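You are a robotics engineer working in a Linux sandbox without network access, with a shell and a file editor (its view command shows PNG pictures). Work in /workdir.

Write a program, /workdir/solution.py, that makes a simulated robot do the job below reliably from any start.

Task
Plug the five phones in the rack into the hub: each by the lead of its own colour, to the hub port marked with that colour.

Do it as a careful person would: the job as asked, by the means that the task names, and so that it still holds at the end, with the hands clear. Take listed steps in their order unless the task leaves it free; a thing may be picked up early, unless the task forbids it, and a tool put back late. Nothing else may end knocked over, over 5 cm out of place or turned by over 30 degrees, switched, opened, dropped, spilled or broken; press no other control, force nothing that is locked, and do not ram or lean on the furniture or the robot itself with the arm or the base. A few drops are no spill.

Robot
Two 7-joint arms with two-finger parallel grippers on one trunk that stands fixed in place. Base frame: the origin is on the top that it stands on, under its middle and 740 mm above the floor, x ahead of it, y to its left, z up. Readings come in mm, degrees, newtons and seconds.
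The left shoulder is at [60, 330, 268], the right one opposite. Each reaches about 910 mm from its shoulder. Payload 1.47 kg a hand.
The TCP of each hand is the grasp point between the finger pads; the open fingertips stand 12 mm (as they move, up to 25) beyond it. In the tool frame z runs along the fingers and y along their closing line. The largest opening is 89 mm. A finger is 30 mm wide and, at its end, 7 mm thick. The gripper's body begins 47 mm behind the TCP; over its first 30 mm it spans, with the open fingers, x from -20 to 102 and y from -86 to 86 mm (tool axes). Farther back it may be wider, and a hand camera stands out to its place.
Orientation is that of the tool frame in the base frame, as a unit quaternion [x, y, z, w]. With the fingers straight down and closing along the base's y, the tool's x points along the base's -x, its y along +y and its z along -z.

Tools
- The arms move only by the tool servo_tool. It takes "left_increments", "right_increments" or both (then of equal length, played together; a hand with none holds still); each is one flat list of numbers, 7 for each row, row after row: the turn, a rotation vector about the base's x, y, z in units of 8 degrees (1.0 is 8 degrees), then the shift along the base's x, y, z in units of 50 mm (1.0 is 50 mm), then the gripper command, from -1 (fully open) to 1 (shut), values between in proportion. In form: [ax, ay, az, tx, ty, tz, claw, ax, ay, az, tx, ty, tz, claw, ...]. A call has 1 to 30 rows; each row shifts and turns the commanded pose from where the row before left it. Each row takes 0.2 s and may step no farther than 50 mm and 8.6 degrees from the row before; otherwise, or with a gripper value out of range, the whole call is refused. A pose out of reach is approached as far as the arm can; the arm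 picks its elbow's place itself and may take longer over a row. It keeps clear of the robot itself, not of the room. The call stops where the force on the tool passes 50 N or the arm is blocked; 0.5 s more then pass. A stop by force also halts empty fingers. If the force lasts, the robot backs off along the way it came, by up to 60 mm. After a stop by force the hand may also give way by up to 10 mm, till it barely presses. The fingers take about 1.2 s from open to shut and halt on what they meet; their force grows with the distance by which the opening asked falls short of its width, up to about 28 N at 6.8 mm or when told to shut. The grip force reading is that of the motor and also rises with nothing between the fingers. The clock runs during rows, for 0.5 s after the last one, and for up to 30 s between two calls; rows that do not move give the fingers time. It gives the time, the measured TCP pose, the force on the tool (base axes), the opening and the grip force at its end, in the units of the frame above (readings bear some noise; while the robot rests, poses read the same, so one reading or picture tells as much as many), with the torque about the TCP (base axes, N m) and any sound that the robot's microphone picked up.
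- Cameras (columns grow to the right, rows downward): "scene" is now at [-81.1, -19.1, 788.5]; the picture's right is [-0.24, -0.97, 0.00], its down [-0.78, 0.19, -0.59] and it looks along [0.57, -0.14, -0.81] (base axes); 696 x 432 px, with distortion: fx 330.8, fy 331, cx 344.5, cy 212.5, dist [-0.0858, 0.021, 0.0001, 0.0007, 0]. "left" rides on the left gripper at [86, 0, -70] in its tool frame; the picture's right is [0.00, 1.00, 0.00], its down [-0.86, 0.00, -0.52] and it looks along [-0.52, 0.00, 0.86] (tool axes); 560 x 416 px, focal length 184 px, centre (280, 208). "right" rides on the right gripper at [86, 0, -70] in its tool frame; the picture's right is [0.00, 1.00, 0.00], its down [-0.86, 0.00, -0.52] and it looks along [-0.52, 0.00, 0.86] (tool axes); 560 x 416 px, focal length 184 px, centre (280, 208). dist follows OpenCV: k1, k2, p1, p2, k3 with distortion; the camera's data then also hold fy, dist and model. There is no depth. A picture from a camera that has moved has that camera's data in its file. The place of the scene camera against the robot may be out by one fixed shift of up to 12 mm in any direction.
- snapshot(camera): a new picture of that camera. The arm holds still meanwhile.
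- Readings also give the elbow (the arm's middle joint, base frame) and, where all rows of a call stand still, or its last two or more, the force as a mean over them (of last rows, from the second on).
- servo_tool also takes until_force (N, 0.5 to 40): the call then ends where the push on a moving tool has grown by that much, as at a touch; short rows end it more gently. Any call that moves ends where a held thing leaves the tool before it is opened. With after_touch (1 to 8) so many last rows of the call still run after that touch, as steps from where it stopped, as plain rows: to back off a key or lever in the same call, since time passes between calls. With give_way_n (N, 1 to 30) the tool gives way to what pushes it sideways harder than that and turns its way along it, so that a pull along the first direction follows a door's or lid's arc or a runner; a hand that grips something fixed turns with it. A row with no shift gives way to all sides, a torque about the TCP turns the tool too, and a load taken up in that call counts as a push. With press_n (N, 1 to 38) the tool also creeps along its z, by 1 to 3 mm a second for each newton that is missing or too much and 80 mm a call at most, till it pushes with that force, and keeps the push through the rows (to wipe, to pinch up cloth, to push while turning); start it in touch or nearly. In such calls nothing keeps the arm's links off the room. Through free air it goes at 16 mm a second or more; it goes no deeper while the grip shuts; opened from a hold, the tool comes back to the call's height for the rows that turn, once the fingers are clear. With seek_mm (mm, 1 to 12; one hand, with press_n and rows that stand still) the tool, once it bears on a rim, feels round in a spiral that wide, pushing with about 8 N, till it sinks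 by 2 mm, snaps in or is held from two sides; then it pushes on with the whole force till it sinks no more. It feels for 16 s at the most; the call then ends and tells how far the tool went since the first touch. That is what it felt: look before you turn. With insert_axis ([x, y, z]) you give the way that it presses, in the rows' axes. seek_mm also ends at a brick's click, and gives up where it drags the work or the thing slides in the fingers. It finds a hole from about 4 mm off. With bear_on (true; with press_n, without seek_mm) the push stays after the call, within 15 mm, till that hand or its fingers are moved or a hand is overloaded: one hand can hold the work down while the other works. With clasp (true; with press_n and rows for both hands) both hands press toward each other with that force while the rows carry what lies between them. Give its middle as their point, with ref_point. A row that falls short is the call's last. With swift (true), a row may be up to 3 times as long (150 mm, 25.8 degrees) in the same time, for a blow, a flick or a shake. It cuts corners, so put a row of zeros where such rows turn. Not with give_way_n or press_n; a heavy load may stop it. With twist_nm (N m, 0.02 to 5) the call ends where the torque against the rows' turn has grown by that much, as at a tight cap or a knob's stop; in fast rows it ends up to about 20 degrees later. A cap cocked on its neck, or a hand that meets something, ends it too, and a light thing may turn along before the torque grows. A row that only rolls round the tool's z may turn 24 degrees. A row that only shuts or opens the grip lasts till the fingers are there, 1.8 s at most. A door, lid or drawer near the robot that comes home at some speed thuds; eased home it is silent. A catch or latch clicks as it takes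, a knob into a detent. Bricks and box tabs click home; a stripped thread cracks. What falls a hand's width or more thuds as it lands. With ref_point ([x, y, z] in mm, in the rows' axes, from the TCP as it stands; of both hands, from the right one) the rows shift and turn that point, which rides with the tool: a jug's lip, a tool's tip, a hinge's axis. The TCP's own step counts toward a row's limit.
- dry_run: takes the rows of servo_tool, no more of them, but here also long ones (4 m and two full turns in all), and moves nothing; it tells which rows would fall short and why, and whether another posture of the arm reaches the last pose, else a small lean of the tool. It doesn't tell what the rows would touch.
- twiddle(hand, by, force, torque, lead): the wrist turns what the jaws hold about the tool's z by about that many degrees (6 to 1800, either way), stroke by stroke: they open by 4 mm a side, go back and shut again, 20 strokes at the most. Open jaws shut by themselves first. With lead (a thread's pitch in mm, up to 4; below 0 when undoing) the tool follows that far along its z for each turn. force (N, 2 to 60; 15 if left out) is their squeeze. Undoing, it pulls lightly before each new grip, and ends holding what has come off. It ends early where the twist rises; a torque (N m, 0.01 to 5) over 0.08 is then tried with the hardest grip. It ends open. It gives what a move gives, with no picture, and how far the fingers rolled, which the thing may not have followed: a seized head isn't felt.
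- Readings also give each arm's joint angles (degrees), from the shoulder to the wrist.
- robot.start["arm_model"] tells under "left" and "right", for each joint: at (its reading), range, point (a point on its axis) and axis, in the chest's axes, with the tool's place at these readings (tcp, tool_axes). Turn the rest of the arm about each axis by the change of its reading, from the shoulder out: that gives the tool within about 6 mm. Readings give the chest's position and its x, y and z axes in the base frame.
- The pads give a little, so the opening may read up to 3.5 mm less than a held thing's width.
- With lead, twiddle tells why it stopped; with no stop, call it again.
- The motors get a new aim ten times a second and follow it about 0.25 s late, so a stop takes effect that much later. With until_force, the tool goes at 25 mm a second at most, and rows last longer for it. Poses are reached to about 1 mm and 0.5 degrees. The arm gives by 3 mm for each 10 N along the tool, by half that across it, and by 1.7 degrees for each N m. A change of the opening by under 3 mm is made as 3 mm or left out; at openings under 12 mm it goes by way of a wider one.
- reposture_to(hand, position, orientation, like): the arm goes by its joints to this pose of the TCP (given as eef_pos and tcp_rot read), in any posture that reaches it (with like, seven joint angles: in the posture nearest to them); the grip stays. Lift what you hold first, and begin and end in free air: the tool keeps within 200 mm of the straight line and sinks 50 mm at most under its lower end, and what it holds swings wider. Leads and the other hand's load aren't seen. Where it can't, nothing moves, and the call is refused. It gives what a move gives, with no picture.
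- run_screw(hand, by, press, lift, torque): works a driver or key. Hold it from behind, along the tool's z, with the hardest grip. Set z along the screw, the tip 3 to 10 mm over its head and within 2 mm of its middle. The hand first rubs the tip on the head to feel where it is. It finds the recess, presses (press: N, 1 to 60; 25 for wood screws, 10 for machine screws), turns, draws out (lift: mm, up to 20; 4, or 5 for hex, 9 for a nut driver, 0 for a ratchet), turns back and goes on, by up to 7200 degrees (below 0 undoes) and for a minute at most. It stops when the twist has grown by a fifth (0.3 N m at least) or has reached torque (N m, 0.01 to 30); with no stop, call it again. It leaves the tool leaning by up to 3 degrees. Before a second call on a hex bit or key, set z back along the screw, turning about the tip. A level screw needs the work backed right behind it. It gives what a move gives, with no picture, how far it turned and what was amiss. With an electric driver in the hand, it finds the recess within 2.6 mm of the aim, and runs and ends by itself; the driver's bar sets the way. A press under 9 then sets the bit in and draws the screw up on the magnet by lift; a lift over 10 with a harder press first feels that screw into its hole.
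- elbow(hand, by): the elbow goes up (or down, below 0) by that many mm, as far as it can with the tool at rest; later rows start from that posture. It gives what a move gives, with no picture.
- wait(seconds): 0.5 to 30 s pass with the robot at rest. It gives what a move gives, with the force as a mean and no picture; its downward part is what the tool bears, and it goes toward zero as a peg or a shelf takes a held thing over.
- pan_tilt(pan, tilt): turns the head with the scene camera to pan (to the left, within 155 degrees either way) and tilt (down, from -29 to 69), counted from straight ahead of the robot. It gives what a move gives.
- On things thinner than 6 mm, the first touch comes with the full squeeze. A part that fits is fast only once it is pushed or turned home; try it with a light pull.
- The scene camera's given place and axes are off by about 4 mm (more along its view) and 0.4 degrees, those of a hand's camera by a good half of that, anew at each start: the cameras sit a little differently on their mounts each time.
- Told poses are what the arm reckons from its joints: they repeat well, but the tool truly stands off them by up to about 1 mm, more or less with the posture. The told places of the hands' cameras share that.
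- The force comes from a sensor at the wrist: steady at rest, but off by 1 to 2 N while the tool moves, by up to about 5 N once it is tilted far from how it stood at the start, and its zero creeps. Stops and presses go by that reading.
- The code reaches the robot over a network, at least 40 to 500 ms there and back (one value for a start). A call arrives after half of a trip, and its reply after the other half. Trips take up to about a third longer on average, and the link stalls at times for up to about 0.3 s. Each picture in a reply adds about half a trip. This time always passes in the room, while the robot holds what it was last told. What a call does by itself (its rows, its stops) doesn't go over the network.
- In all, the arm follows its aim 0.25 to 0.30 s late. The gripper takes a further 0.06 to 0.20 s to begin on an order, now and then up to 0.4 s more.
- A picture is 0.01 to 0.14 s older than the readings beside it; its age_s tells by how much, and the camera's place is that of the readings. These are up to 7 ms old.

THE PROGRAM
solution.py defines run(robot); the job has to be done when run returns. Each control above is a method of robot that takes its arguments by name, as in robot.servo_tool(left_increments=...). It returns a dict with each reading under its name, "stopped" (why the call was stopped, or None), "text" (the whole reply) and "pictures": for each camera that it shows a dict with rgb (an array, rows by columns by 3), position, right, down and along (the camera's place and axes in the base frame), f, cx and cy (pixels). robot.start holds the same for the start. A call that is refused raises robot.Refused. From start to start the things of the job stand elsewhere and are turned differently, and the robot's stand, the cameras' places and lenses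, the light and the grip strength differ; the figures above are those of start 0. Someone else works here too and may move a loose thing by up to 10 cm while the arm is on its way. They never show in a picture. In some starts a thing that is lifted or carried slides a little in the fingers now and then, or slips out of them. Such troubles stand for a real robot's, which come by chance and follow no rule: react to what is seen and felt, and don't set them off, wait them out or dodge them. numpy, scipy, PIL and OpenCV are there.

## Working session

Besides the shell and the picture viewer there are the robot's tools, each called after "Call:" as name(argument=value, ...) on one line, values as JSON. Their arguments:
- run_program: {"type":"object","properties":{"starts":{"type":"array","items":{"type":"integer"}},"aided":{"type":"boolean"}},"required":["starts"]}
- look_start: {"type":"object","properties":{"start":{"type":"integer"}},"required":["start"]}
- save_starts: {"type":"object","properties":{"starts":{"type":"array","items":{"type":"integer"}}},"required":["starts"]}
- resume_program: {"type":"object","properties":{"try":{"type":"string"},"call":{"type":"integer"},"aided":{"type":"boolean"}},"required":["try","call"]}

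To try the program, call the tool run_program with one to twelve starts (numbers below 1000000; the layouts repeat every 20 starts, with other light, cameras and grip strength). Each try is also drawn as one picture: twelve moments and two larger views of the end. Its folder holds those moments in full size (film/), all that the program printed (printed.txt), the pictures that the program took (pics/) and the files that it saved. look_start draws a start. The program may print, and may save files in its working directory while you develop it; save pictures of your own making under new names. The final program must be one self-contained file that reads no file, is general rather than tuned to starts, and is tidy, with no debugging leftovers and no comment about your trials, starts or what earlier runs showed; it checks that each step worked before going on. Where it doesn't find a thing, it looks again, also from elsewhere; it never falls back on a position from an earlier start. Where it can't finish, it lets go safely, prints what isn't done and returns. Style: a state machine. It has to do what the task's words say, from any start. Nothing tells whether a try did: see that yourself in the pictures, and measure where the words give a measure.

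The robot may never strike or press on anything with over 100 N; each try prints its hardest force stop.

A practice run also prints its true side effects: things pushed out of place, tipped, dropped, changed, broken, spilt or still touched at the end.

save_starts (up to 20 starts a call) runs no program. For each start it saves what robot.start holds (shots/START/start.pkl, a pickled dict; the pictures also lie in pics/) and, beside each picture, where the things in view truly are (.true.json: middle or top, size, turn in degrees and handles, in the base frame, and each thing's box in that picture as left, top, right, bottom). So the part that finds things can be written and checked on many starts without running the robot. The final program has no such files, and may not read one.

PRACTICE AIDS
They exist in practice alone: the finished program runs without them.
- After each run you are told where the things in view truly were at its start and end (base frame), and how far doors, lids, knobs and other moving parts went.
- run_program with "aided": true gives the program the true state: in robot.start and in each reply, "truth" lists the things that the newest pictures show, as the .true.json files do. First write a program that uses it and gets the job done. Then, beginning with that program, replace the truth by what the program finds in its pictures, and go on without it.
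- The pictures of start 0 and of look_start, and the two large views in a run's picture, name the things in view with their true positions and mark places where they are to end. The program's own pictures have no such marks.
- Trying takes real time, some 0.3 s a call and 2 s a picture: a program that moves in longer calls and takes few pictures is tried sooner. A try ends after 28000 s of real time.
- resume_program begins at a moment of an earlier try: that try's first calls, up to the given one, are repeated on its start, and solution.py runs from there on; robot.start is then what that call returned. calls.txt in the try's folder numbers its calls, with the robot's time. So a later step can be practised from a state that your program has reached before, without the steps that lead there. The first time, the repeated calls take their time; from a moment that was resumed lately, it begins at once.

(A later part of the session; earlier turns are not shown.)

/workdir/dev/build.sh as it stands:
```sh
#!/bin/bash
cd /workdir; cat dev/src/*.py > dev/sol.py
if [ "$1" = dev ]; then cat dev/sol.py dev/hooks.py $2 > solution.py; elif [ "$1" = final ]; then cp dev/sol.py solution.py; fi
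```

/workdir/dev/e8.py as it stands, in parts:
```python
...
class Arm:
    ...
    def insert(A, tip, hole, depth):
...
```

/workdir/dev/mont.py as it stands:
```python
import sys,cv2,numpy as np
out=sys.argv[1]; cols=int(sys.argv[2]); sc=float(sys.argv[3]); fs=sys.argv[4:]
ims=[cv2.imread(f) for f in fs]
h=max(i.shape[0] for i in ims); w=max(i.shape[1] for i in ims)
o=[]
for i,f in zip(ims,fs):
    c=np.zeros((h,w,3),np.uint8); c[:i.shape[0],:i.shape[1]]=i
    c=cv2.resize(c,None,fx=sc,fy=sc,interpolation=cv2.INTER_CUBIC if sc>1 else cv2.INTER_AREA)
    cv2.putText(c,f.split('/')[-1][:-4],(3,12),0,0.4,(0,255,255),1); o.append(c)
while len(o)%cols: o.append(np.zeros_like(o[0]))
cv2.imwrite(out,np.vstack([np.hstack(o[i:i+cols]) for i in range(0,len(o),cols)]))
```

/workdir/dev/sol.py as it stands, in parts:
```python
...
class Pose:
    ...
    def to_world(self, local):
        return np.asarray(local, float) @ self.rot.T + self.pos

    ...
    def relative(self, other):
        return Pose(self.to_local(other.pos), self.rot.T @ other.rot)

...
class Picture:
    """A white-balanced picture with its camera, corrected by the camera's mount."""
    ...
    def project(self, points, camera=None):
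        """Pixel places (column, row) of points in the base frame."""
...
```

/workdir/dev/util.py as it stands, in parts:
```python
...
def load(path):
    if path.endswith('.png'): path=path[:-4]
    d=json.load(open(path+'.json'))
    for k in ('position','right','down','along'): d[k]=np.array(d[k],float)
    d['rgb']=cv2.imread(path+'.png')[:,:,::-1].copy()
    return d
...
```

View /workdir/runs/010_start3/film.png

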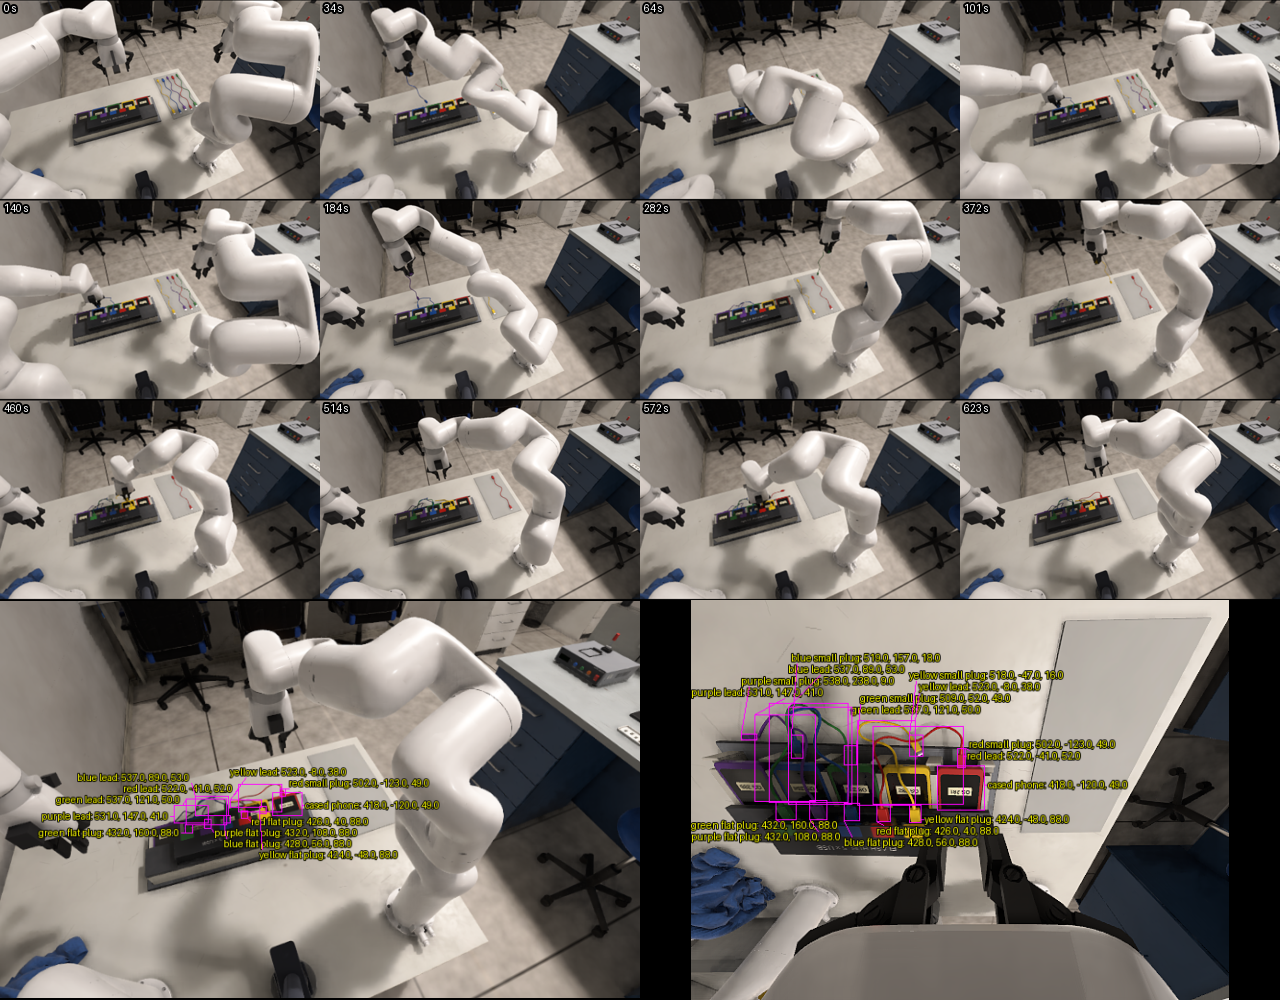

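```bash
cd /workdir; ls runs/010_start3 runs/010_start3/pics | head -150 | tr '\n' ' '; echo; ls runs/004_start3/pics | grep png | tr '\n' ' '; echo; ls runs/003_start0/pics | grep png | tr '\n' ' '; ls shots/0 shots/0/pics; cat runs/010_start3/printed.txt | cut -c1-260 | head -80
```

```text
runs/010_start3: calls.txt film film.png pics printed.txt solution.py  runs/010_start3/pics: 000_left.json 000_left.png 000_right.json 000_right.png 000_scene.json 000_scene.png 007_right.json 007_right.png 009_right.json 009_right.png 014_right.json 014_right.png 017_right.json 017_right.png 020_right.json 020_right.png 021_scene.json 021_scene.png 023_right.json 023_right.png 026_right.json 026_right.png 055_right.json 055_right.png 060_left.json 060_left.png 063_left.json 063_left.png 071_left.json 071_left.png 074_left.json 074_left.png 076_left.json 076_left.png 150_left.json 150_left.png 152_scene.json 152_scene.png 154_right.json 154_right.png 156_right.json 156_right.png 162_right.json 162_right.png 164_right.json 164_right.png 167_right.json 167_right.png 168_scene.json 168_scene.png 170_right.json 170_right.png 172_right.json 172_right.png 190_right.json 190_right.png 195_left.json 195_left.png 197_left.json 197_left.png 201_left.json 201_left.png 204_left.json 204_left.png 206_left.json 206_left.png 237_left.json 237_left.png 239_scene.json 239_scene.png 241_right.json 241_right.png 243_right.json 243_right.png 247_right.json 247_right.png 250_right.json 250_right.png 252_right.json 252_right.png 253_scene.json 253_scene.png 255_right.json 255_right.png 257_right.json 257_right.png 272_right.json 272_right.png 275_right.json 275_right.png 277_right.json 277_right.png 285_right.json 285_right.png 287_right.json 287_right.png 289_right.json 289_right.png 304_right.json 304_right.png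 306_scene.json 306_scene.png 308_right.json 308_right.png 310_right.json 310_right.png 317_right.json 317_right.png 319_right.json 319_right.png 322_right.json 322_right.png 323_scene.json 323_scene.png 325_right.json 325_right.png 327_right.json 327_right.png 353_right.json 353_right.png 356_right.json 356_right.png 358_right.json 358_right.png 366_right.json 366_right.png 368_right.json 368_right.png 370_right.json 370_right.png 451_right.json 451_right.png 453_scene.json 453_scene.png 455_right.json 455_right.png 457_right.json 457_right.png 464_right.json 464_right.png 466_right.json 
000_left.png 000_right.png 000_scene.png 003_left.png 005_left.png 007_left.png 009_left.png 014_left.png 017_left.png 020_left.png 024_left.png 029_right.png 031_right.png 034_right.png 038_right.png 040_right.png 042_right.png 045_scene.png 
000_left.png 000_right.png 000_scene.png 003_left.png 005_left.png 007_left.png 009_left.png 013_right.png 016_right.png 018_right.png 023_right.png 025_right.png 027_scene.png shots/0:
pics
start.pkl

shots/0/pics:
000_left.json
000_left.png
000_left.true.json
000_right.json
000_right.png
000_right.true.json
000_scene.json
000_scene.png
000_scene.true.json
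blue
16 over r [ 620.8 -317.   149.3] yaw 180 q [  -9   22   12  102   -5   56 -175] F [ 0.1 -0.1  0. ] 28.0 
21 touch r [ 620.3 -318.6   30. ] yaw 180 q [ -11   34   13  106  -11   41 -172] F [-0.9  0.3  0.8] 28.0 row's line, as far along as the tool got
24 shut r [ 620.5 -318.1   30.3] yaw 180 q [ -11   33   13  107  -11   41 -171] F [-0.2 -0.1  0.3] 16.0 
    [(' flat', [446.0, -320.0, 279.0], -180.0, 90), ('small', [364.0, -319.0, 34.0], 0.0, 2)]
28 lifted r [ 435.4 -320.3  300.3] yaw 180 q [-116   34  131  124  -25   81 -156] F [ 0.1  0.3 -0.4] 16.0 
    [(' flat', [544.0, 105.0, 278.0], 49.0, 90), ('small', [581.0, 144.0, 26.0], -130.0, 4)]
    [(' flat', [455.0, 54.0, 105.0], -1.0, 90), ('small', [562.0, 117.0, 7.0], -217.0, 90)]
  probe (0, 0) 3 None [-1.4 -0.2  0.1] [5.7 2.  0.2]
  probe (0, -1.4) 9 snap [-1.6  0.1 -0.4] [ 5.6  1.9 -0.7] | [-2.1  0.2 -0.3] [7.8 1.3 0.3] | [-3.4  0.2 -0.4] [ 9.   1.1 -0.2] | [-3.8  0.2 -0.3] [10.5  1.4 -0.9] | [-5.   0.4 -0. ] [12.1  1.3 -1.1] | [-5.4  0.3 -0. ] [13.6  1.6 -0.1] | [-6.9  0.2 -0.1] [14. 
    [(' flat', [428.0, 56.0, 88.0], -2.0, 91), ('small', [566.0, 127.0, 6.0], -48.0, 90)]
75 over l [573.  119.8 149.3] yaw -48 q [ 10  21  13 104  -6  56 -22] F [-0.3  0.   0.3] 28.0 
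84 touch l [572.8 120.2  25.5] yaw -48 q [ 12  33  11 108  -9  40 -20] F [-0.7  0.1  0.4] 28.0 row's line, as far along as the tool got
86 shut l [573.1 120.3  26.7] yaw -48 q [ 12  33  11 108  -9  40 -20] F [-0.2 -0.3  0. ] 7.6 
    [(' flat', [428.0, 56.0, 88.0], -2.0, 91), ('small', [579.0, 179.0, 50.0], -18.0, 90)]
90 front l [590.3 178.   70.8] yaw -2 q [ 13  27   3 108  -2  45  15] F [-0.6 -0.2  0.4] 7.6 
  probe (0, 0) 3 None [0.7 0.6 1.3] [ 7.8  0.3 -0.9]
  probe (0, -1.4) 2 None [ 0.5  0.4 -0.6] [ 9.6 -0.1 -1.7]
  probe (1.4, 0) 2 None [0.7 1.1 0.9] [ 9.5 -2.1 -1.4]
  probe (-1.4, 0) 3 None [0.6 0.2 1.4] [ 8.2  1.9 -1.1]
  probe (0, 1.4) 3 None [0.4 0.2 2.1] [ 7.8 -1.5 -1.5]
  probe (1.4, -1.4) 3 None [ 0.4  1.7 -0.5] [ 7.7 -0.7 -1.7]
  probe (-1.4, -1.4) 3 None [ 0.4 -0.  -0.3] [ 8.2 -0.  -1.4]
  probe (1.4, 1.4) 2 None [0.5 0.5 1.7] [ 9.6 -1.6 -2.2]
  probe (-1.4, 1.4) 3 None [ 0.3 -0.   2.5] [ 8.9  0.  -2.3]
    [(' flat', [428.0, 56.0, 88.0], -3.0, 90), ('small', [519.0, 141.0, 49.0], 72.0, 92)]
purple
165 over r [ 367.3 -357.3  149.9] yaw -0 q [-40 -31  35 155  21  54 -22] F [-0.1  0.7 -0.2] 28.0 
171 touch r [ 367.5 -357.9   30.1] yaw 0 q [-47  -6  44 162  10  23 -12] F [-0.1  0.6  0.9] 28.0 row's line, as far along as the tool got
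174 shut r [ 367.9 -358.    30.4] yaw 0 q [-47  -6  44 162  10  23 -12] F [0.2 0.8 1.3] 16.0 
    [(' flat', [541.0, -357.0, 279.0], 0.0, 90), ('small', [626.0, -356.0, 32.0], -181.0, 2)]
178 lifted r [ 551.2 -356.2  299.9] yaw -0 q [-43   3  41 102  -2  75  -1] F [-0.2  0.2 -0.6] 16.0 
    [(' flat', [546.0, 104.0, 278.0], 35.0, 90), ('small', [602.0, 140.0, 28.0], -146.0, 2)]
    [(' flat', [540.0, 128.0, 256.0], 38.0, 89), ('small', [604.0, 147.0, 15.0], -145.0, 11)]
  probe (0, 0) 9 snap [-2.1 -0.   0. ] [ 5.3  0.9 -0.5] | [-2.8  0.2  0.1] [ 6.7  1.4 -1.1] | [-3.2  0.3  0.1] [ 8.3  1.6 -1.6] | [-4.3  0.1  0.1] [ 8.4 -0.   0.8] | [-4.7  0.   0.2] [11.2  2.7 -1.5] | [-5.6  0.1  0.2] [12.1  0.3 -1. ] | [-5.7 -0.   0.2] [14.3
    [(' flat', [430.0, 108.0, 88.0], -2.0, 90), ('small', [611.0, 151.0, 10.0], -143.0, 46)]
216 over l [603.3 144.3 150.3] yaw -143 q [  23   24   -5   99    2   57 -126] F [0.4 0.  0. ] 27.6 
222 touch l [603.  145.   28.6] yaw -143 q [  23   35   -5  103    5   43 -127] F [-0.4 -0.6  1.3] 27.6 row's line, as far along as the tool got
224 shut l [602.5 145.2  28.8] yaw -143 q [  23   35   -5  103    5   43 -127] F [ 0.  -0.2  0.4] 2.4 
    [(' flat', [432.0, 110.0, 87.0], 5.0, 95), ('small', [549.0, 300.0, 11.0], 42.0, 54)]
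231 front l [587.  252.4  70.2] yaw -3 q [ 38  29 -33 111  22  48 -10] F [-12.1 -14.1   4.1] 2.8 
  probe (0, 0) 20 None [-3.9 -0.7 -1.1] [ 0.   0.  -0.6] | [-8.3 -0.2 -1.1] [-0.2 -0.  -0.5] | [-11.5  -0.3  -1.2] [ 0.2 -0.1 -0.4] | [-15.3  -0.3  -1.2] [ 0.2 -0.2 -0.5] | [-18.8  -0.   -1.4] [ 0.2 -0.1  0.1] | [-21.8  -0.1  -1.5] [-0.2 -0.1 -0.4] | [-25.8   
    [(' flat', [433.0, 108.0, 88.0], 0.0, 92), ('small', [538.0, 231.0, 8.0], 6.0, 74)]
green
270 over r [ 369.5 -433.7  149.9] yaw 0 q [ -5 -22 -13 152  -7  50 -13] F [-0.5  0.  -0.3] 28.0 
275 touch r [ 370.  -434.8   30. ] yaw -0 q [ -3  -1 -16 158   0  23 -19] F [-0.1  0.5  0.7] 28.0 row's line, as far along as the tool got
278 shut r [ 369.7 -434.7   30.4] yaw -0 q [ -3  -2 -16 158   0  23 -19] F [-0.2  0.4  0.1] 16.0 
    [(' flat', [541.0, -432.0, 279.0], 0.0, 91), ('small', [627.0, -432.0, 31.0], -181.0, 2)]
282 lifted r [ 552.6 -431.9  299.6] yaw 0 q [ -1   5 -12  99   1  76 -12] F [-0.1  0.3  0. ] 16.0 
    [(' flat', [533.0, 50.0, 279.0], -52.0, 90), ('small', [576.0, 7.0, 28.0], -231.0, 4)]
    [(' flat', [458.0, 158.0, 103.0], -2.0, 90), ('small', [583.0, -2.0, 7.0], 85.0, 90)]
  probe (0, 0) 9 snap [-2.2 -0.2 -0.2] [ 3.7  0.6 -0.7] | [-3.  -0.  -0.1] [ 6.   2.3 -2.5] | [-3.4  0.2 -0.2] [ 6.3  0.7 -0.5] | [-4.1 -0.1 -0.2] [ 9.1  2.8 -1.8] | [-4.8  0.3  0.1] [8.3 0.1 0.8] | [-5.3  0.3  0.2] [10.4  0.1  0. ] | [-5.9 -0.1  0.1] [11.8  1
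    [(' flat', [432.0, 160.0, 88.0], -2.0, 92), ('small', [579.0, -2.0, 4.0], 86.0, 90)]
314 over r [580.7   8.5 149.4] yaw 86 q [ 13  36  28  83 -18  65 -43] F [-0.3  0.2 -0.2] 28.0 
322 touch r [580.3   8.   25.1] yaw 86 q [ 14  46  24  88 -22  50 -40] F [-0.5  0.1  0.8] 28.0 row's line, as far along as the tool got
325 shut r [580.3   8.2  25.3] yaw 86 q [ 14  46  24  88 -22  50 -40] F [-0.6  0.6  0.4] 12.4 
    [(' flat', [432.0, 160.0, 88.0], -3.0, 92), ('small', [575.0, 10.0, 51.0], -2.0, 90)]
330 front r [584.8   9.2  72. ] yaw -2 q [26 40  8 87 -6 53 39] F [-0.6  0.6 -0.3] 12.4 
  probe (0, 0) 6 snap [-0.5 -0.1  0.2] [ 3.2 -0.5  0.5] | [-1.6 -0.4  0.6] [ 6.   0.7 -1.5] | [-2.  -0.5  0.8] [ 8.4  1.  -1.7] | [-2.4 -0.3  0.4] [ 9.6  1.2 -1.3] | [-4.6 -0.1  0.5] [ 9.4  0.2 -1. ] | [-5.6 -0.4  0.4] [10.4  1.  -1.1]
    [(' flat', [432.0, 160.0, 88.0], -1.0, 91), ('small', [510.0, 53.0, 49.0], -2.0, 91)]
yellow
354 over r [ 364.2 -282.2  149.3] yaw 0 q [ 13 -26  -4 156  -2  50  11] F [-0.3  0.6 -0.6] 27.6 
363 touch r [ 365.2 -281.7   30.1] yaw 0 q [ 14  -4  -5 162  -1  22  10] F [-0.5  0.6  0.4] 27.6 row's line, as far along as the tool got
365 shut r [ 365.3 -281.7   30.6] yaw 0 q [ 14  -4  -5 162  -1  22  10] F [0.1 0.4 1. ] 16.0 
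    [(' flat', [538.0, -281.0, 279.0], 0.0, 90), ('small', [623.0, -280.0, 32.0], -181.0, 2)]
369 lifted r [ 549.1 -281.1  300.7] yaw 0 q [ 12   2  -6 102   0  75   5] F [-0.1  0.3 -0.5] 16.0 
    [(' flat', [551.0, -132.0, 278.0], -37.0, 90), ('small', [610.0, -200.0, 32.0], -221.0, 7)]
    [(' flat', [451.0, -49.0, 104.0], -2.0, 90), ('small', [611.0, -187.0, 4.0], -260.0, 90)]
  probe (0, 0) 3 None [-0.2 -0.8 -0.5] [ 7.1 -1.1 -0.5]
  probe (0, -1.4) 9 snap [-2.6  0.  -0.6] [ 3.5 -0.1 -0.4] | [-3.1  0.1 -0.4] [ 6.3  0.8 -2. ] | [-3.4  0.  -0.3] [ 8.4  2.3 -1.9] | [-4.5  0.3 -0.1] [ 9.6  0.  -1.5] | [-4.8  0.2 -0. ] [11.3  1.4 -0.9] | [-6.  0. -0.] [13.9  1.1 -1.4] | [-6.2 -0.1 -0. ] [16.6
    [(' flat', [424.0, -48.0, 88.0], -2.0, 91), ('small', [614.0, -190.0, 4.0], -251.0, 90)]
410 over r [ 611.8 -181.2  150.7] yaw 109 q [  7  24  10  99  -5  58 -91] F [0. 0. 0.] 28.0 
418 touch r [ 611.2 -179.8   25.1] yaw 109 q [  8  35   8 104  -8  41 -89] F [-0.3  0.3  0.5] 28.0 row's line, as far along as the tool got
421 shut r [ 611.3 -179.7   25.3] yaw 109 q [  8  35   8 104  -8  41 -89] F [0.  0.5 0.2] 12.4 
    [(' flat', [424.0, -48.0, 88.0], -2.0, 91), ('small', [571.0, -77.0, 51.0], -1.0, 90)]
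427 front r [581.  -77.7  72.3] yaw -2 q [ 33  31  -8 101   6  48  24] F [-0.2  0.1  0.1] 12.8 
  probe (0, 0) 4 None [-1.2 -0.7  0.8] [ 6.3  1.2 -1. ] | [-1.6 -0.8  0.9] [10.2  1.2 -1.1]
  probe (0, -1.4) 4 None [-1.1  0.6 -0.3] [ 4.9 -0.3  0.9] | [-2.1  0.4  0.3] [10.   1.  -1.6]
  probe (1.4, 0) 4 None [-1.3  0.8 -0.1] [ 4.8 -0.2 -1.1] | [-2.1  0.5  0.5] [ 9.5  0.7 -1.4]
  probe (-1.4, 0) 4 None [-1.1 -0.8  0.1] [ 4.6  0.7 -1.1] | [-1.3 -1.2  1. ] [ 9.7  0.9 -1.6]
```

```bash
cd /workdir; P=runs/010_start3/pics; python3 dev/mont.py tmp/a.png 3 1 $P/007_right.png $P/009_right.png $P/014_right.png $P/023_right.png $P/026_right.png $P/055_right.png $P/275_right.png $P/287_right.png $P/289_right.png; P=runs/004_start3/pics; python3 dev/mont.py tmp/b.png 3 1 $P/000_left.png $P/000_right.png $P/003_left.png $P/005_left.png $P/007_left.png $P/009_left.png $P/014_left.png $P/017_left.png $P/020_left.png; cat runs/004_start3/printed.txt | cut -c1-200 | head -40
```

```text
t=5.3 left at [536.   50.9 249.4] err [-0.1  0.9  0.6] [ 0.2 -0.1  0.2] F [0.1, -0.5, 0.0] M [0.07, 0.01, 0.0] open 88.8 J [36.5, 15.2, -7.1, 94.4, 2.2, 70.6, 26.7] []
t=7.3 left at [445.6  55.4 105.3] err [ 0.4 -0.5 -0.3] [-0.1  0.1 -0.1] F [0.0, -0.7, 0.2] M [0.09, -0.01, 0.0] open 88.8 J [39.7, 10.5, -4.2, 125.9, 0.9, 43.6, 33.0] []
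t=8.6 left at [445.7  55.4  84.7] err [ 0.3 -0.5  0.3] [-0.2  0.  -0.1] F [-0.1, 0.0, 0.3] M [-0.01, -0.01, 0.01] open 88.8 J [39.5, 13.0, -4.0, 126.5, 1.2, 40.7, 32.8] []
t=10.2 left at [447.8 106.7  85. ] err [-0.   0.2  0. ] [ 0.3 -0.1 -0.2] F [-0.7, 0.0, 0.1] M [0.0, -0.12, 0.0] open 88.8 J [35.6, 8.7, -5.8, 132.5, 1.9, 38.8, 26.5] []
t=11.6 left at [447.2 106.5 119.9] err [0.6 0.4 0.1] [-0.3  0.   0.4] F [-0.3, 0.0, 0.0] M [0.01, -0.05, 0.0] open 88.8 J [35.8, 4.6, -5.7, 130.8, 0.2, 44.8, 27.5] []
t=13.0 left at [536.6  51.2 119.9] err [-0.7  0.6  0.1] [ 0.3 -0.  -0.2] F [0.1, 0.1, -0.2] M [0.0, 0.01, 0.01] open 88.8 J [38.2, 22.5, -8.9, 106.3, 4.6, 51.4, 25.3] []
t=14.2 left at [536.5  52.5  49.1] err [-0.6 -0.7 -0.1] [-0.2  0.  -0.2] F [0.1, 0.3, 0.6] M [-0.05, 0.01, 0.0] open 88.8 J [37.5, 29.4, -7.8, 108.7, 5.4, 42.3, 24.8] []
t=15.5 left at [535.4  51.5  30.3] err [ 0.5  0.3 -0.3] [-0.2  0.  -0.2] F [0.0, 0.0, 0.5] M [0.0, 0.0, 0.0] open 88.8 J [37.4, 31.5, -7.5, 109.0, 5.8, 39.9, 24.8] []
t=17.4 left at [537.2  50.6  30.2] err [-1.3  1.2 -0.2] [0.5 0.2 0.4] F [2.5, -2.0, 0.5] M [-0.05, -0.04, 0.07] open 11.2 J [36.7, 31.5, -7.0, 109.0, 6.3, 39.4, 23.6] []
t=21.6 left at [537.4  56.1  29.4] err [-1.5 -4.3  0.6] [-0.3  0.1 -0.2] F [4.3, 3.0, 0.2] M [0.1, -0.07, -0.06] open 0.0 J [37.0, 31.5, -7.6, 109.2, 5.7, 39.6, 24.3] []
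t: 23.9
left_eef_pos: [537.4, 56.1, 29.4]
left_tcp_rot: [1.0, -0.016, 0.001, -0.003]
left_force: [4.4, 3.3, 0.3]
left_mean force: [4.25, 3.14, 0.28]
left_moment: [0.05, -0.06, -0.07]
left_opening: 0.0
left_gripper_force: 21.3
left_joint angles: [37.0, 31.5, -7.6, 109.2, 5.7, 39.6, 24.3]
left_elbow: [222.0, 216.9, 490.9]
right_eef_pos: [365.3, -526.5, 347.2]
right_tcp_rot: [0.0, 1.0, 0.0, 0.0]
right_force: [-0.1, 0.0, 0.0]
right_mean force: [-0.08, 0.15, 0.02]
right_moment: [-0.01, -0.02, 0.0]
right_opening: 88.8
right_gripper_force: 0.0
right_joint angles: [-59.6, -24.2, 21.1, 119.1, 8.5, 83.7, 138.8]
right_elbow: [38.0, -255.1, 554.9]
chest position: [0.2, -0.1, 267.8]
chest axes: [[1.0, 0.0, 0.0], [0.0, 1.0, 0.0], [0.0, 0.0, 1.0]]
head pan, tilt: [-19.8, 52.2]
t=26.4 left at [536.1 148.9 299.9] err [3.3 2.8 0.1] [-0.  -0.2  0.2] F [-0.3, 0.0, 0.2] M [0.0, -0.03, 0.01] open 88.4 J [31.1, 6.2, -11.0, 97.8, 1.3, 76.3, 17.6] []
t=29.6 right at [ 366.9 -358.3  208.9] err [0.1 0.3 0.1] [ 0.3 -0.2  0. ] F [0.1, 0.0, 0.0] M [0.0, 0.02, 0.0] open 88.8 J [-28.3, -33.3, 20.9, 148.4, 12.3, 63.9, 73.8] []
t=32.8 right at [ 366.9 -358.1  149.4] err [ 0.1  0.1 -0.4] [-0.2 -0.5 -0. ] F [-0.3, 0.2, 0.4] M [-0.02, -0.05, 0.0] open 88.8 J [-9.0, -25.7, 3.7, 155.1, 2.2, 51.0, -12.0] []
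t=34.6 right at [ 366.7 -358.8   48.9] err [0.3 0.8 0.1] [ 0.2  0.2 -0. ] F [-0.1, 0.6, 0.4] M [-0.09, -0.03, 0.0] open 88.8 J [-9.3, -8.8, 4.3, 161.8, 1.2, 26.7, -11.1] []
t=36.2 right at [ 306.9 -357.1   34. ] err [ 0.1 -0.9  0. ] [ 0.  0. -0.] F [-0.1, 0.1, -0.7] M [-0.01, -0.02, 0.01] open 88.8 J [-8.8, -17.1, 3.3, 173.4, 2.4, 23.7, -12.8] []
t=38.0 right at [ 306.4 -358.4  128.8] err [0.6 0.4 0.2] [0.  0.  0.1] F [0.0, -0.1, -0.2] M [0.03, 0.01, -0.01] open 88.8 J [-10.1, -39.2, 4.0, 167.7, 3.2, 51.5, -14.0] []
t=40.5 right at [ 643.9 -394.4  108.4] err [-0.9  0.4  0.6] [ 0.  -0.2 -0. ] F [-0.2, 0.2, -0.5] M [-0.02, -0.03, 0.01] open 88.8 J [-9.8, 29.8, 4.2, 96.7, -2.6, 53.9, -9.6] []
t=42.1 right at [ 633.5 -394.1   40.3] err [-0.5  0.1 -1.3] [ 0.  -0.1 -0. ] F [0.1, 0.8, 0.4] M [-0.12, -0.01, 0.0] open 88.8 J [-9.7, 34.3, 3.8, 101.9, -3.1, 43.9, -9.4] []
```

View /workdir/tmp/a.png

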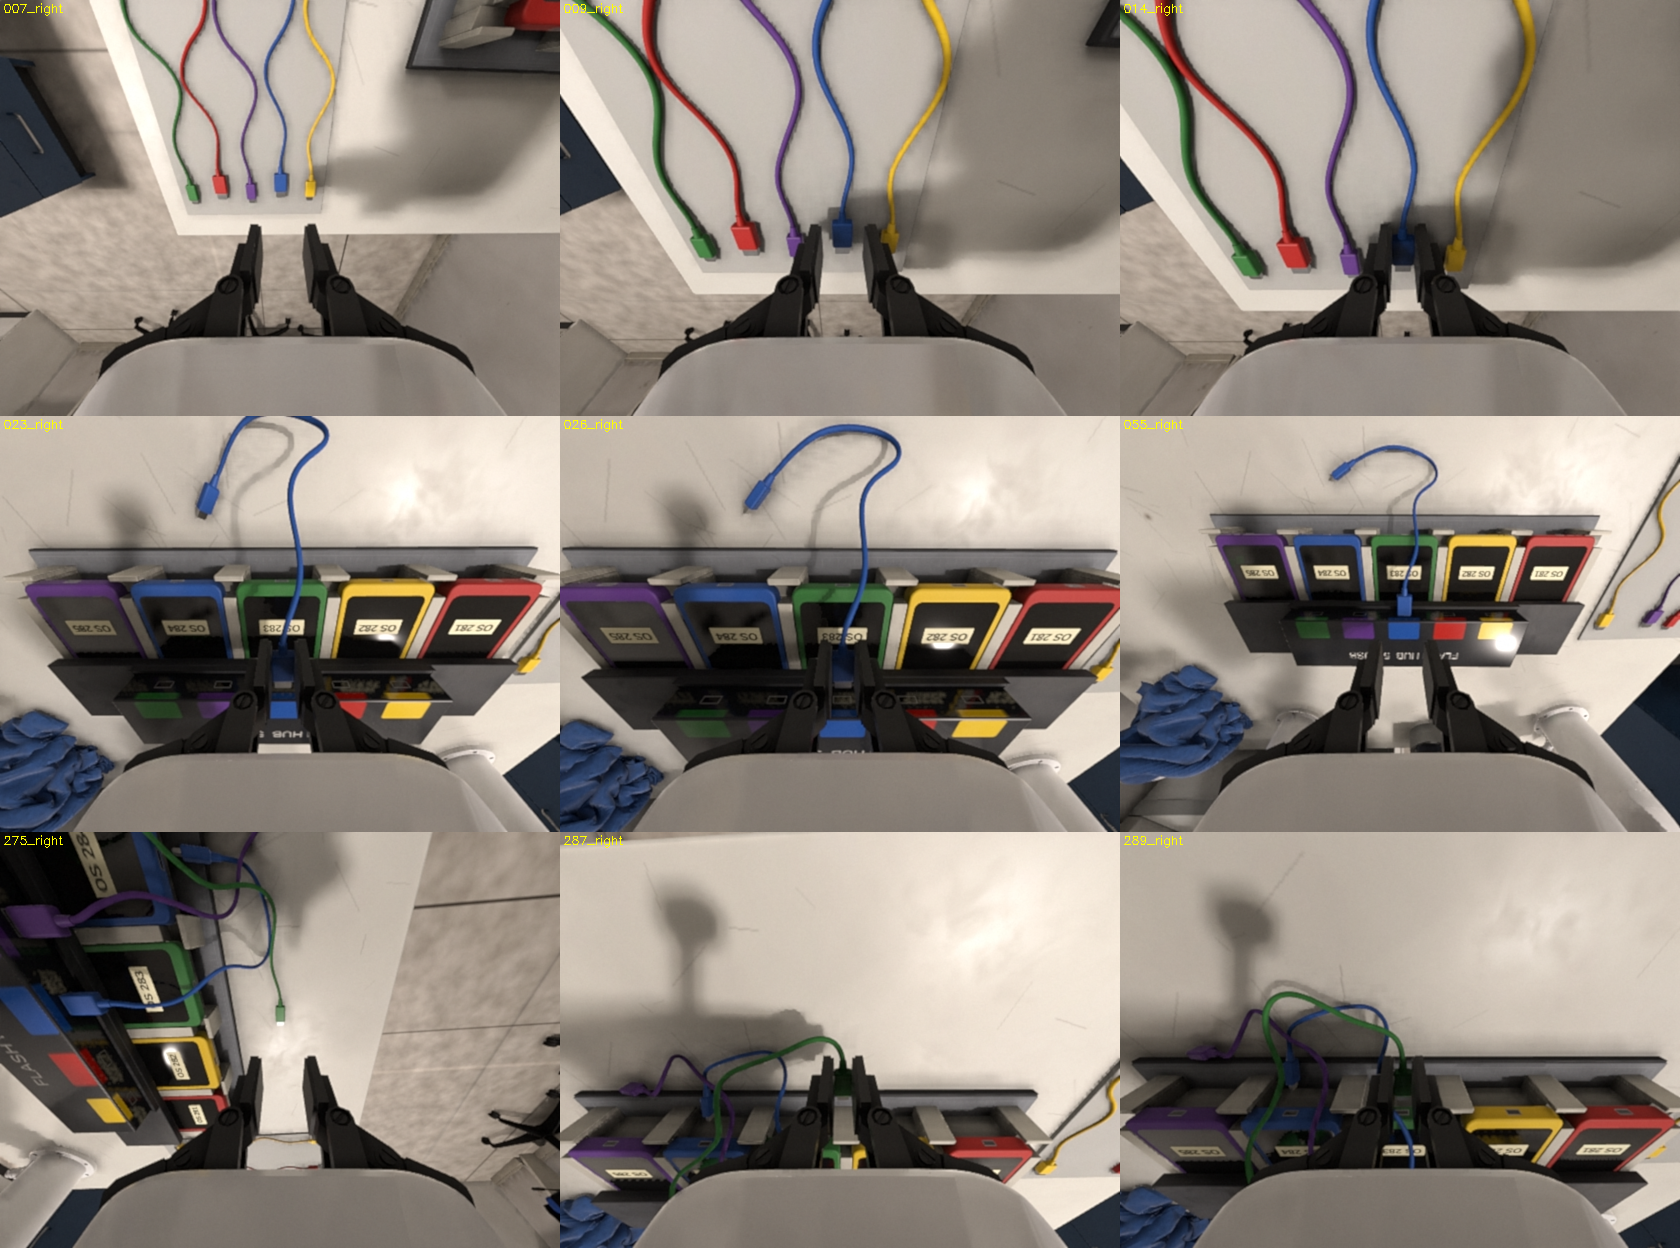

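View /workdir/tmp/b.png

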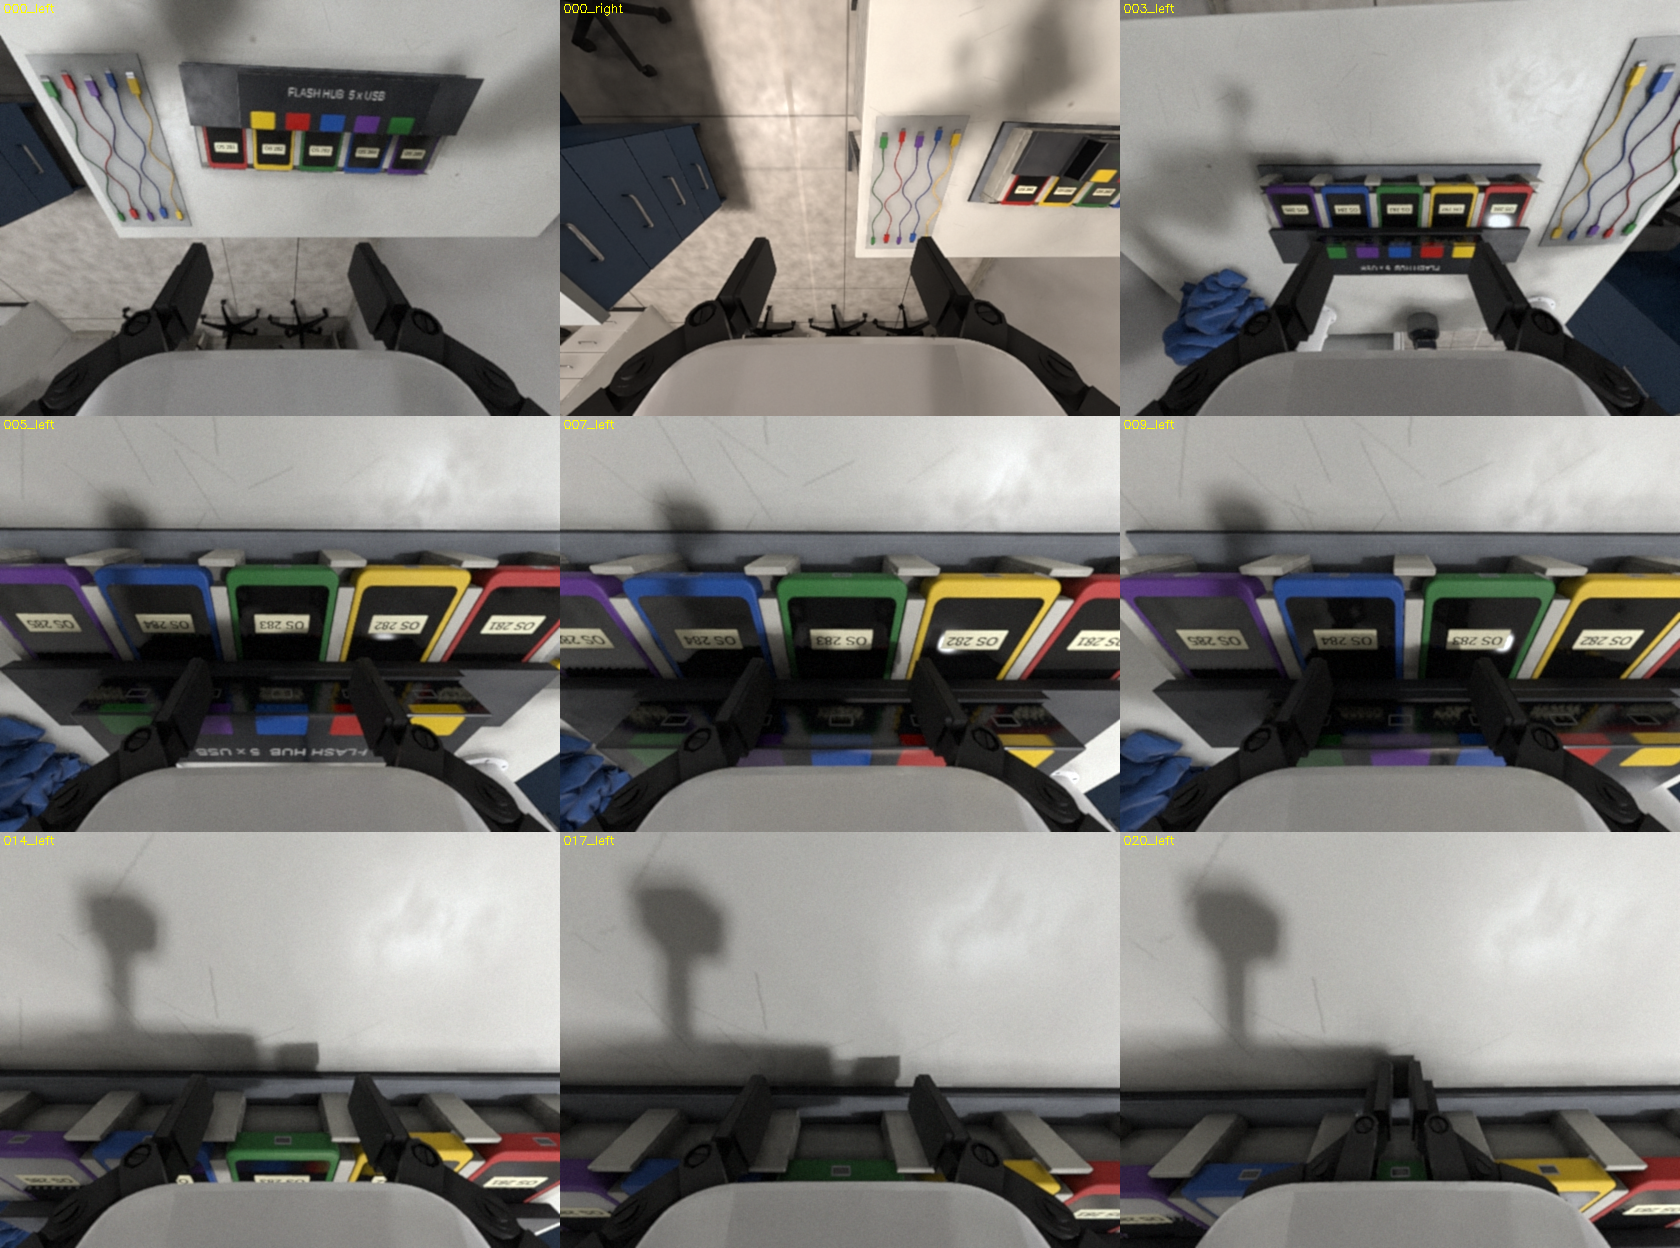

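```bash
cd /workdir; cat > dev/truth.py <<'E'
import json,glob,pickle,numpy as np
def truth(n):
    T={}
    for f in glob.glob(f'/workdir/shots/{n}/pics/*.true.json'):
        d=json.load(open(f))
        d=d if isinstance(d,list) else d.get('things',d)
        for t in d: T[t['name']]=t
    return T
def start(n): return pickle.load(open(f'/workdir/shots/{n}/start.pkl','rb'))
E
python3 - <<'E'
import sys; sys.path.insert(0,'dev')
from truth import *
for n in range(20):
    T=truth(n); s=start(n)
    h=T.get('flashing hub') or T.get('cased phone')
    P=np.array([t['centre'] for k,t in T.items() if 'plug' in k])
    near=[(k[0],t['centre'][:2],t['yaw']-90) for k,t in T.items() if 'flat' in k]
    print(n,h['name'][:5],h['centre'][:2],h['yaw']-90,'L',s['left_eef_pos'],'R',s['right_eef_pos'],'x',P[:,0].min(),P[:,0].max(),'y',P[:,1].min(),P[:,1].max(), 'rmin',np.hypot(P[:,0]-60,P[:,1]+330).min().round(), near[0][2])
print(s['arm_model']['right'])
print(T.keys())
E
```

```text
0 flash [334.0, 61.0] 5.0 L [386.0, -66.4, 345.2] R [355.9, -532.7, 341.0] x 351.0 657.0 y -432.0 -254.0 rmin 291.0 6.0
1 cased [371.0, -58.0] -10.0 L [314.0, -63.2, 399.6] R [333.7, -391.9, 424.8] x 314.0 614.0 y -384.0 -224.0 rmin 259.0 2.0
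2 cased [362.0, -52.0] -7.0 L [314.0, -61.5, 424.0] R [376.3, -493.9, 329.0] x 289.0 588.0 y -384.0 -211.0 rmin 229.0 -4.0
3 flash [386.0, 57.0] -2.0 L [461.7, -22.4, 334.6] R [365.2, -526.5, 347.2] x 346.0 643.0 y -434.0 -280.0 rmin 286.0 0.0
4 flash [376.0, 128.0] 15.0 L [317.7, -40.6, 381.4] R [388.3, -449.3, 350.9] x 281.0 580.0 y -355.0 -196.0 rmin 225.0 1.0
5 flash [401.0, 83.0] -10.0 L [390.6, -28.5, 388.3] R [421.8, -471.9, 317.2] x 348.0 643.0 y -428.0 -269.0 rmin 289.0 -1.0
6 flash [365.0, 60.0] -2.0 L [317.5, -41.8, 410.1] R [357.1, -387.2, 348.8] x 318.0 615.0 y -427.0 -257.0 rmin 261.0 -3.0
7 flash [357.0, 27.0] -2.0 L [317.6, -42.4, 378.6] R [370.6, -450.0, 395.7] x 312.0 607.0 y -457.0 -297.0 rmin 253.0 -2.0
8 flash [404.0, 90.0] -2.0 L [318.1, -38.1, 371.3] R [308.1, -423.4, 400.9] x 354.0 649.0 y -424.0 -266.0 rmin 295.0 -1.0
9 cased [380.0, -60.0] -10.0 L [316.1, -48.9, 379.4] R [369.0, -491.7, 419.1] x 310.0 606.0 y -379.0 -212.0 rmin 250.0 -3.0
10 flash [343.0, 134.0] 4.0 L [391.4, -13.2, 413.1] R [438.8, -452.9, 322.1] x 356.0 655.0 y -354.0 -198.0 rmin 299.0 1.0
11 flash [345.0, 58.0] 12.0 L [389.7, -38.1, 297.0] R [317.5, -336.5, 416.0] x 330.0 629.0 y -424.0 -249.0 rmin 272.0 -5.0
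12 cased [426.0, -86.0] 4.0 L [385.4, -69.5, 370.8] R [419.4, -456.9, 386.6] x 281.0 577.0 y -375.0 -222.0 rmin 223.0 0.0
13 flash [364.0, 122.0] 5.0 L [316.7, -48.1, 410.0] R [435.4, -454.8, 424.9] x 277.0 572.0 y -379.0 -223.0 rmin 218.0 -1.0
14 flash [298.0, 10.0] 14.0 L [391.5, -12.4, 403.7] R [324.1, -401.5, 388.4] x 282.0 577.0 y -477.0 -320.0 rmin 224.0 -1.0
15 flash [359.0, 36.0] 1.0 L [462.6, -6.0, 326.6] R [318.6, -469.3, 387.0] x 360.0 655.0 y -432.0 -275.0 rmin 300.0 -1.0
16 flash [359.0, 126.0] 11.0 L [318.8, -31.2, 402.2] R [354.6, -533.3, 371.2] x 287.0 586.0 y -371.0 -213.0 rmin 231.0 1.0
17 flash [332.0, 48.0] 0.0 L [461.8, -29.0, 323.3] R [341.9, -498.9, 386.2] x 329.0 631.0 y -436.0 -270.0 rmin 269.0 3.0
18 flash [363.0, 34.0] 9.0 L [461.8, -28.1, 336.4] R [392.3, -506.9, 326.6] x 345.0 640.0 y -460.0 -300.0 rmin 285.0 -2.0
19 flash [305.0, 103.0] -2.0 L [318.8, -34.2, 413.3] R [401.4, -499.9, 339.0] x 285.0 590.0 y -378.0 -203.0 rmin 233.0 5.0
{'at': [-67.83, -23.41, 33.21, 117.37, 12.72, 82.74, 141.58], 'range': [[-175.0, 175.0], [-116.0, 118.0], [-175.0, 175.0], [-3.0, 181.0], [-175.0, 175.0], [-95.0, 178.0], [-175.0, 175.0]], 'point': [[60.0, -330.0, 0.0], [60.0, -330.0, 0.0], [16.1, -222.2, 268.9], [57.9, -248.7, 286.4], [342.0, -452.7, 318.0], [342.0, -452.7, 318.0], [401.5, -499.9, 221.0]], 'axis': [[0.0, 0.0, 1.0], [0.9261, 0.3773, 0.0], [-0.1499, 0.368, 0.9177], [0.5852, 0.7811, -0.2176], [0.7766, -0.6171, -0.1266], [0.6222, 0.7828, 0.0008], [0.0003, 0.0007, -1.0]], 'slides': [False, False, False, False, False, False, False], 'tcp': [401.5, -499.8, 71.2], 'tool_axes': [[-1.0, 0.001, -0.0003], [0.001, 1.0, 0.0007], [0.0003, 0.0007, -1.0]]}
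dict_keys(['green lead', 'green flat plug', 'green small plug', 'red lead', 'red flat plug', 'red small plug', 'purple lead', 'purple flat plug', 'purple small plug', 'blue lead', 'blue flat plug', 'blue small plug', 'yellow lead', 'yellow flat plug', 'yellow small plug', 'flashing hub'])
```

```bash
cd /workdir; cat > dev/t2.py <<'E'
import sys,time; sys.path.insert(0,'/workdir/dev')
from util import load
from sol import *
import pickle,glob
from truth import *
np.set_printoptions(precision=2,suppress=True)
for n in [0,1,2,3,4,5]:
    s=start(n)
    for h in ('left','right'):
        tool=Pose(np.array(s[h+'_eef_pos']),Rotation.from_quat(s[h+'_tcp_rot']).as_matrix())
        p=Picture(s['pictures'][h]); r=tool.relative(p.told); print(n,h,r.pos,r.rot[:,2],p.data['f'],p.data['cx'],p.data['cy'],p.shape,list(p.data.keys()) if n==0 else '')
s=start(3); h='right'
tool=Pose(np.array(s[h+'_eef_pos']),Rotation.from_quat(s[h+'_tcp_rot']).as_matrix()); rel=tool.relative(Picture(s['pictures'][h]).told)
o=[]
for nm,op in [('007_right',28),('017_right',16),('287_right',12.4)]:
    p=Picture(load('/workdir/runs/010_start3/pics/'+nm))
    R=p.told.rot@rel.rot.T; T=Pose(p.told.pos-R@rel.pos,R)
    im=np.clip(p.rgb*1.3,0,255).astype(np.uint8)[:,:,::-1].copy(); im=cv2.resize(im,None,fx=3,fy=3,interpolation=cv2.INTER_CUBIC)
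    h2=op/2
    parts=[[(x,s*y,z) for x in (-15,15) for y,z in [(h2,25),(h2+7,25),(h2,-15),(h2+16,-15)]] for s in (-1,1)]
    parts+=[[(x,s*y,z) for x in (-15,15) for y,z in [(h2+2,-12),(h2+16,-10),(h2+2,-50),(66,-50)]] for s in (-1,1)]
    parts+=[[(x,y,z) for x in (-20,30) for y,z in [(-66,-50),(66,-50),(-66,-80),(66,-80)]]]
    for q in parts:
        uv=(p.project(T.to_world(q))+.5)*3; cv2.polylines(im,[cv2.convexHull(uv.astype(np.int32))],True,(0,255,255),1)
    o.append(im[600:1150,200:1480])
cv2.imwrite('/workdir/tmp/a.png',np.vstack(o))
E
bash dev/build.sh; python3 dev/t2.py
```

```text
0 left [ 85.4  -0.1 -69.5] [-0.52  0.    0.86] 183.7 280.0 208.0 (416, 560) ['position', 'right', 'down', 'along', 'f', 'cx', 'cy', 'age_s', 'rgb']
0 right [ 86.4    0.33 -70.6 ] [-0.52  0.    0.86] 183.7 280.0 208.0 (416, 560) ['position', 'right', 'down', 'along', 'f', 'cx', 'cy', 'age_s', 'rgb']
1 left [ 85.6  -0.3 -69.7] [-0.52  0.    0.86] 183.7 280.0 208.0 (416, 560) 
1 right [ 84.96   0.4  -70.57] [-0.52  0.    0.86] 183.7 280.0 208.0 (416, 560) 
2 left [ 85.8  -0.2 -69.5] [-0.52 -0.    0.86] 183.7 280.0 208.0 (416, 560) 
2 right [ 84.9   0.4 -70.5] [-0.52 -0.    0.86] 183.7 280.0 208.0 (416, 560) 
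3 left [ 85.4   -0.51 -69.8 ] [-0.52  0.    0.86] 183.7 280.0 208.0 (416, 560) 
3 right [ 85.6   0.8 -70.4] [-0.52  0.    0.86] 183.7 280.0 208.0 (416, 560) 
4 left [ 86.    0.1 -69.3] [-0.52 -0.    0.86] 183.7 280.0 208.0 (416, 560) 
4 right [ 85.1  -0.4 -70.5] [-0.52 -0.    0.86] 183.7 280.0 208.0 (416, 560) 
5 left [ 86.2   0.1 -69.8] [-0.52 -0.    0.86] 183.7 280.0 208.0 (416, 560) 
5 right [ 85.1  -0.5 -70.9] [-0.52 -0.    0.86] 183.7 280.0 208.0 (416, 560) 
```

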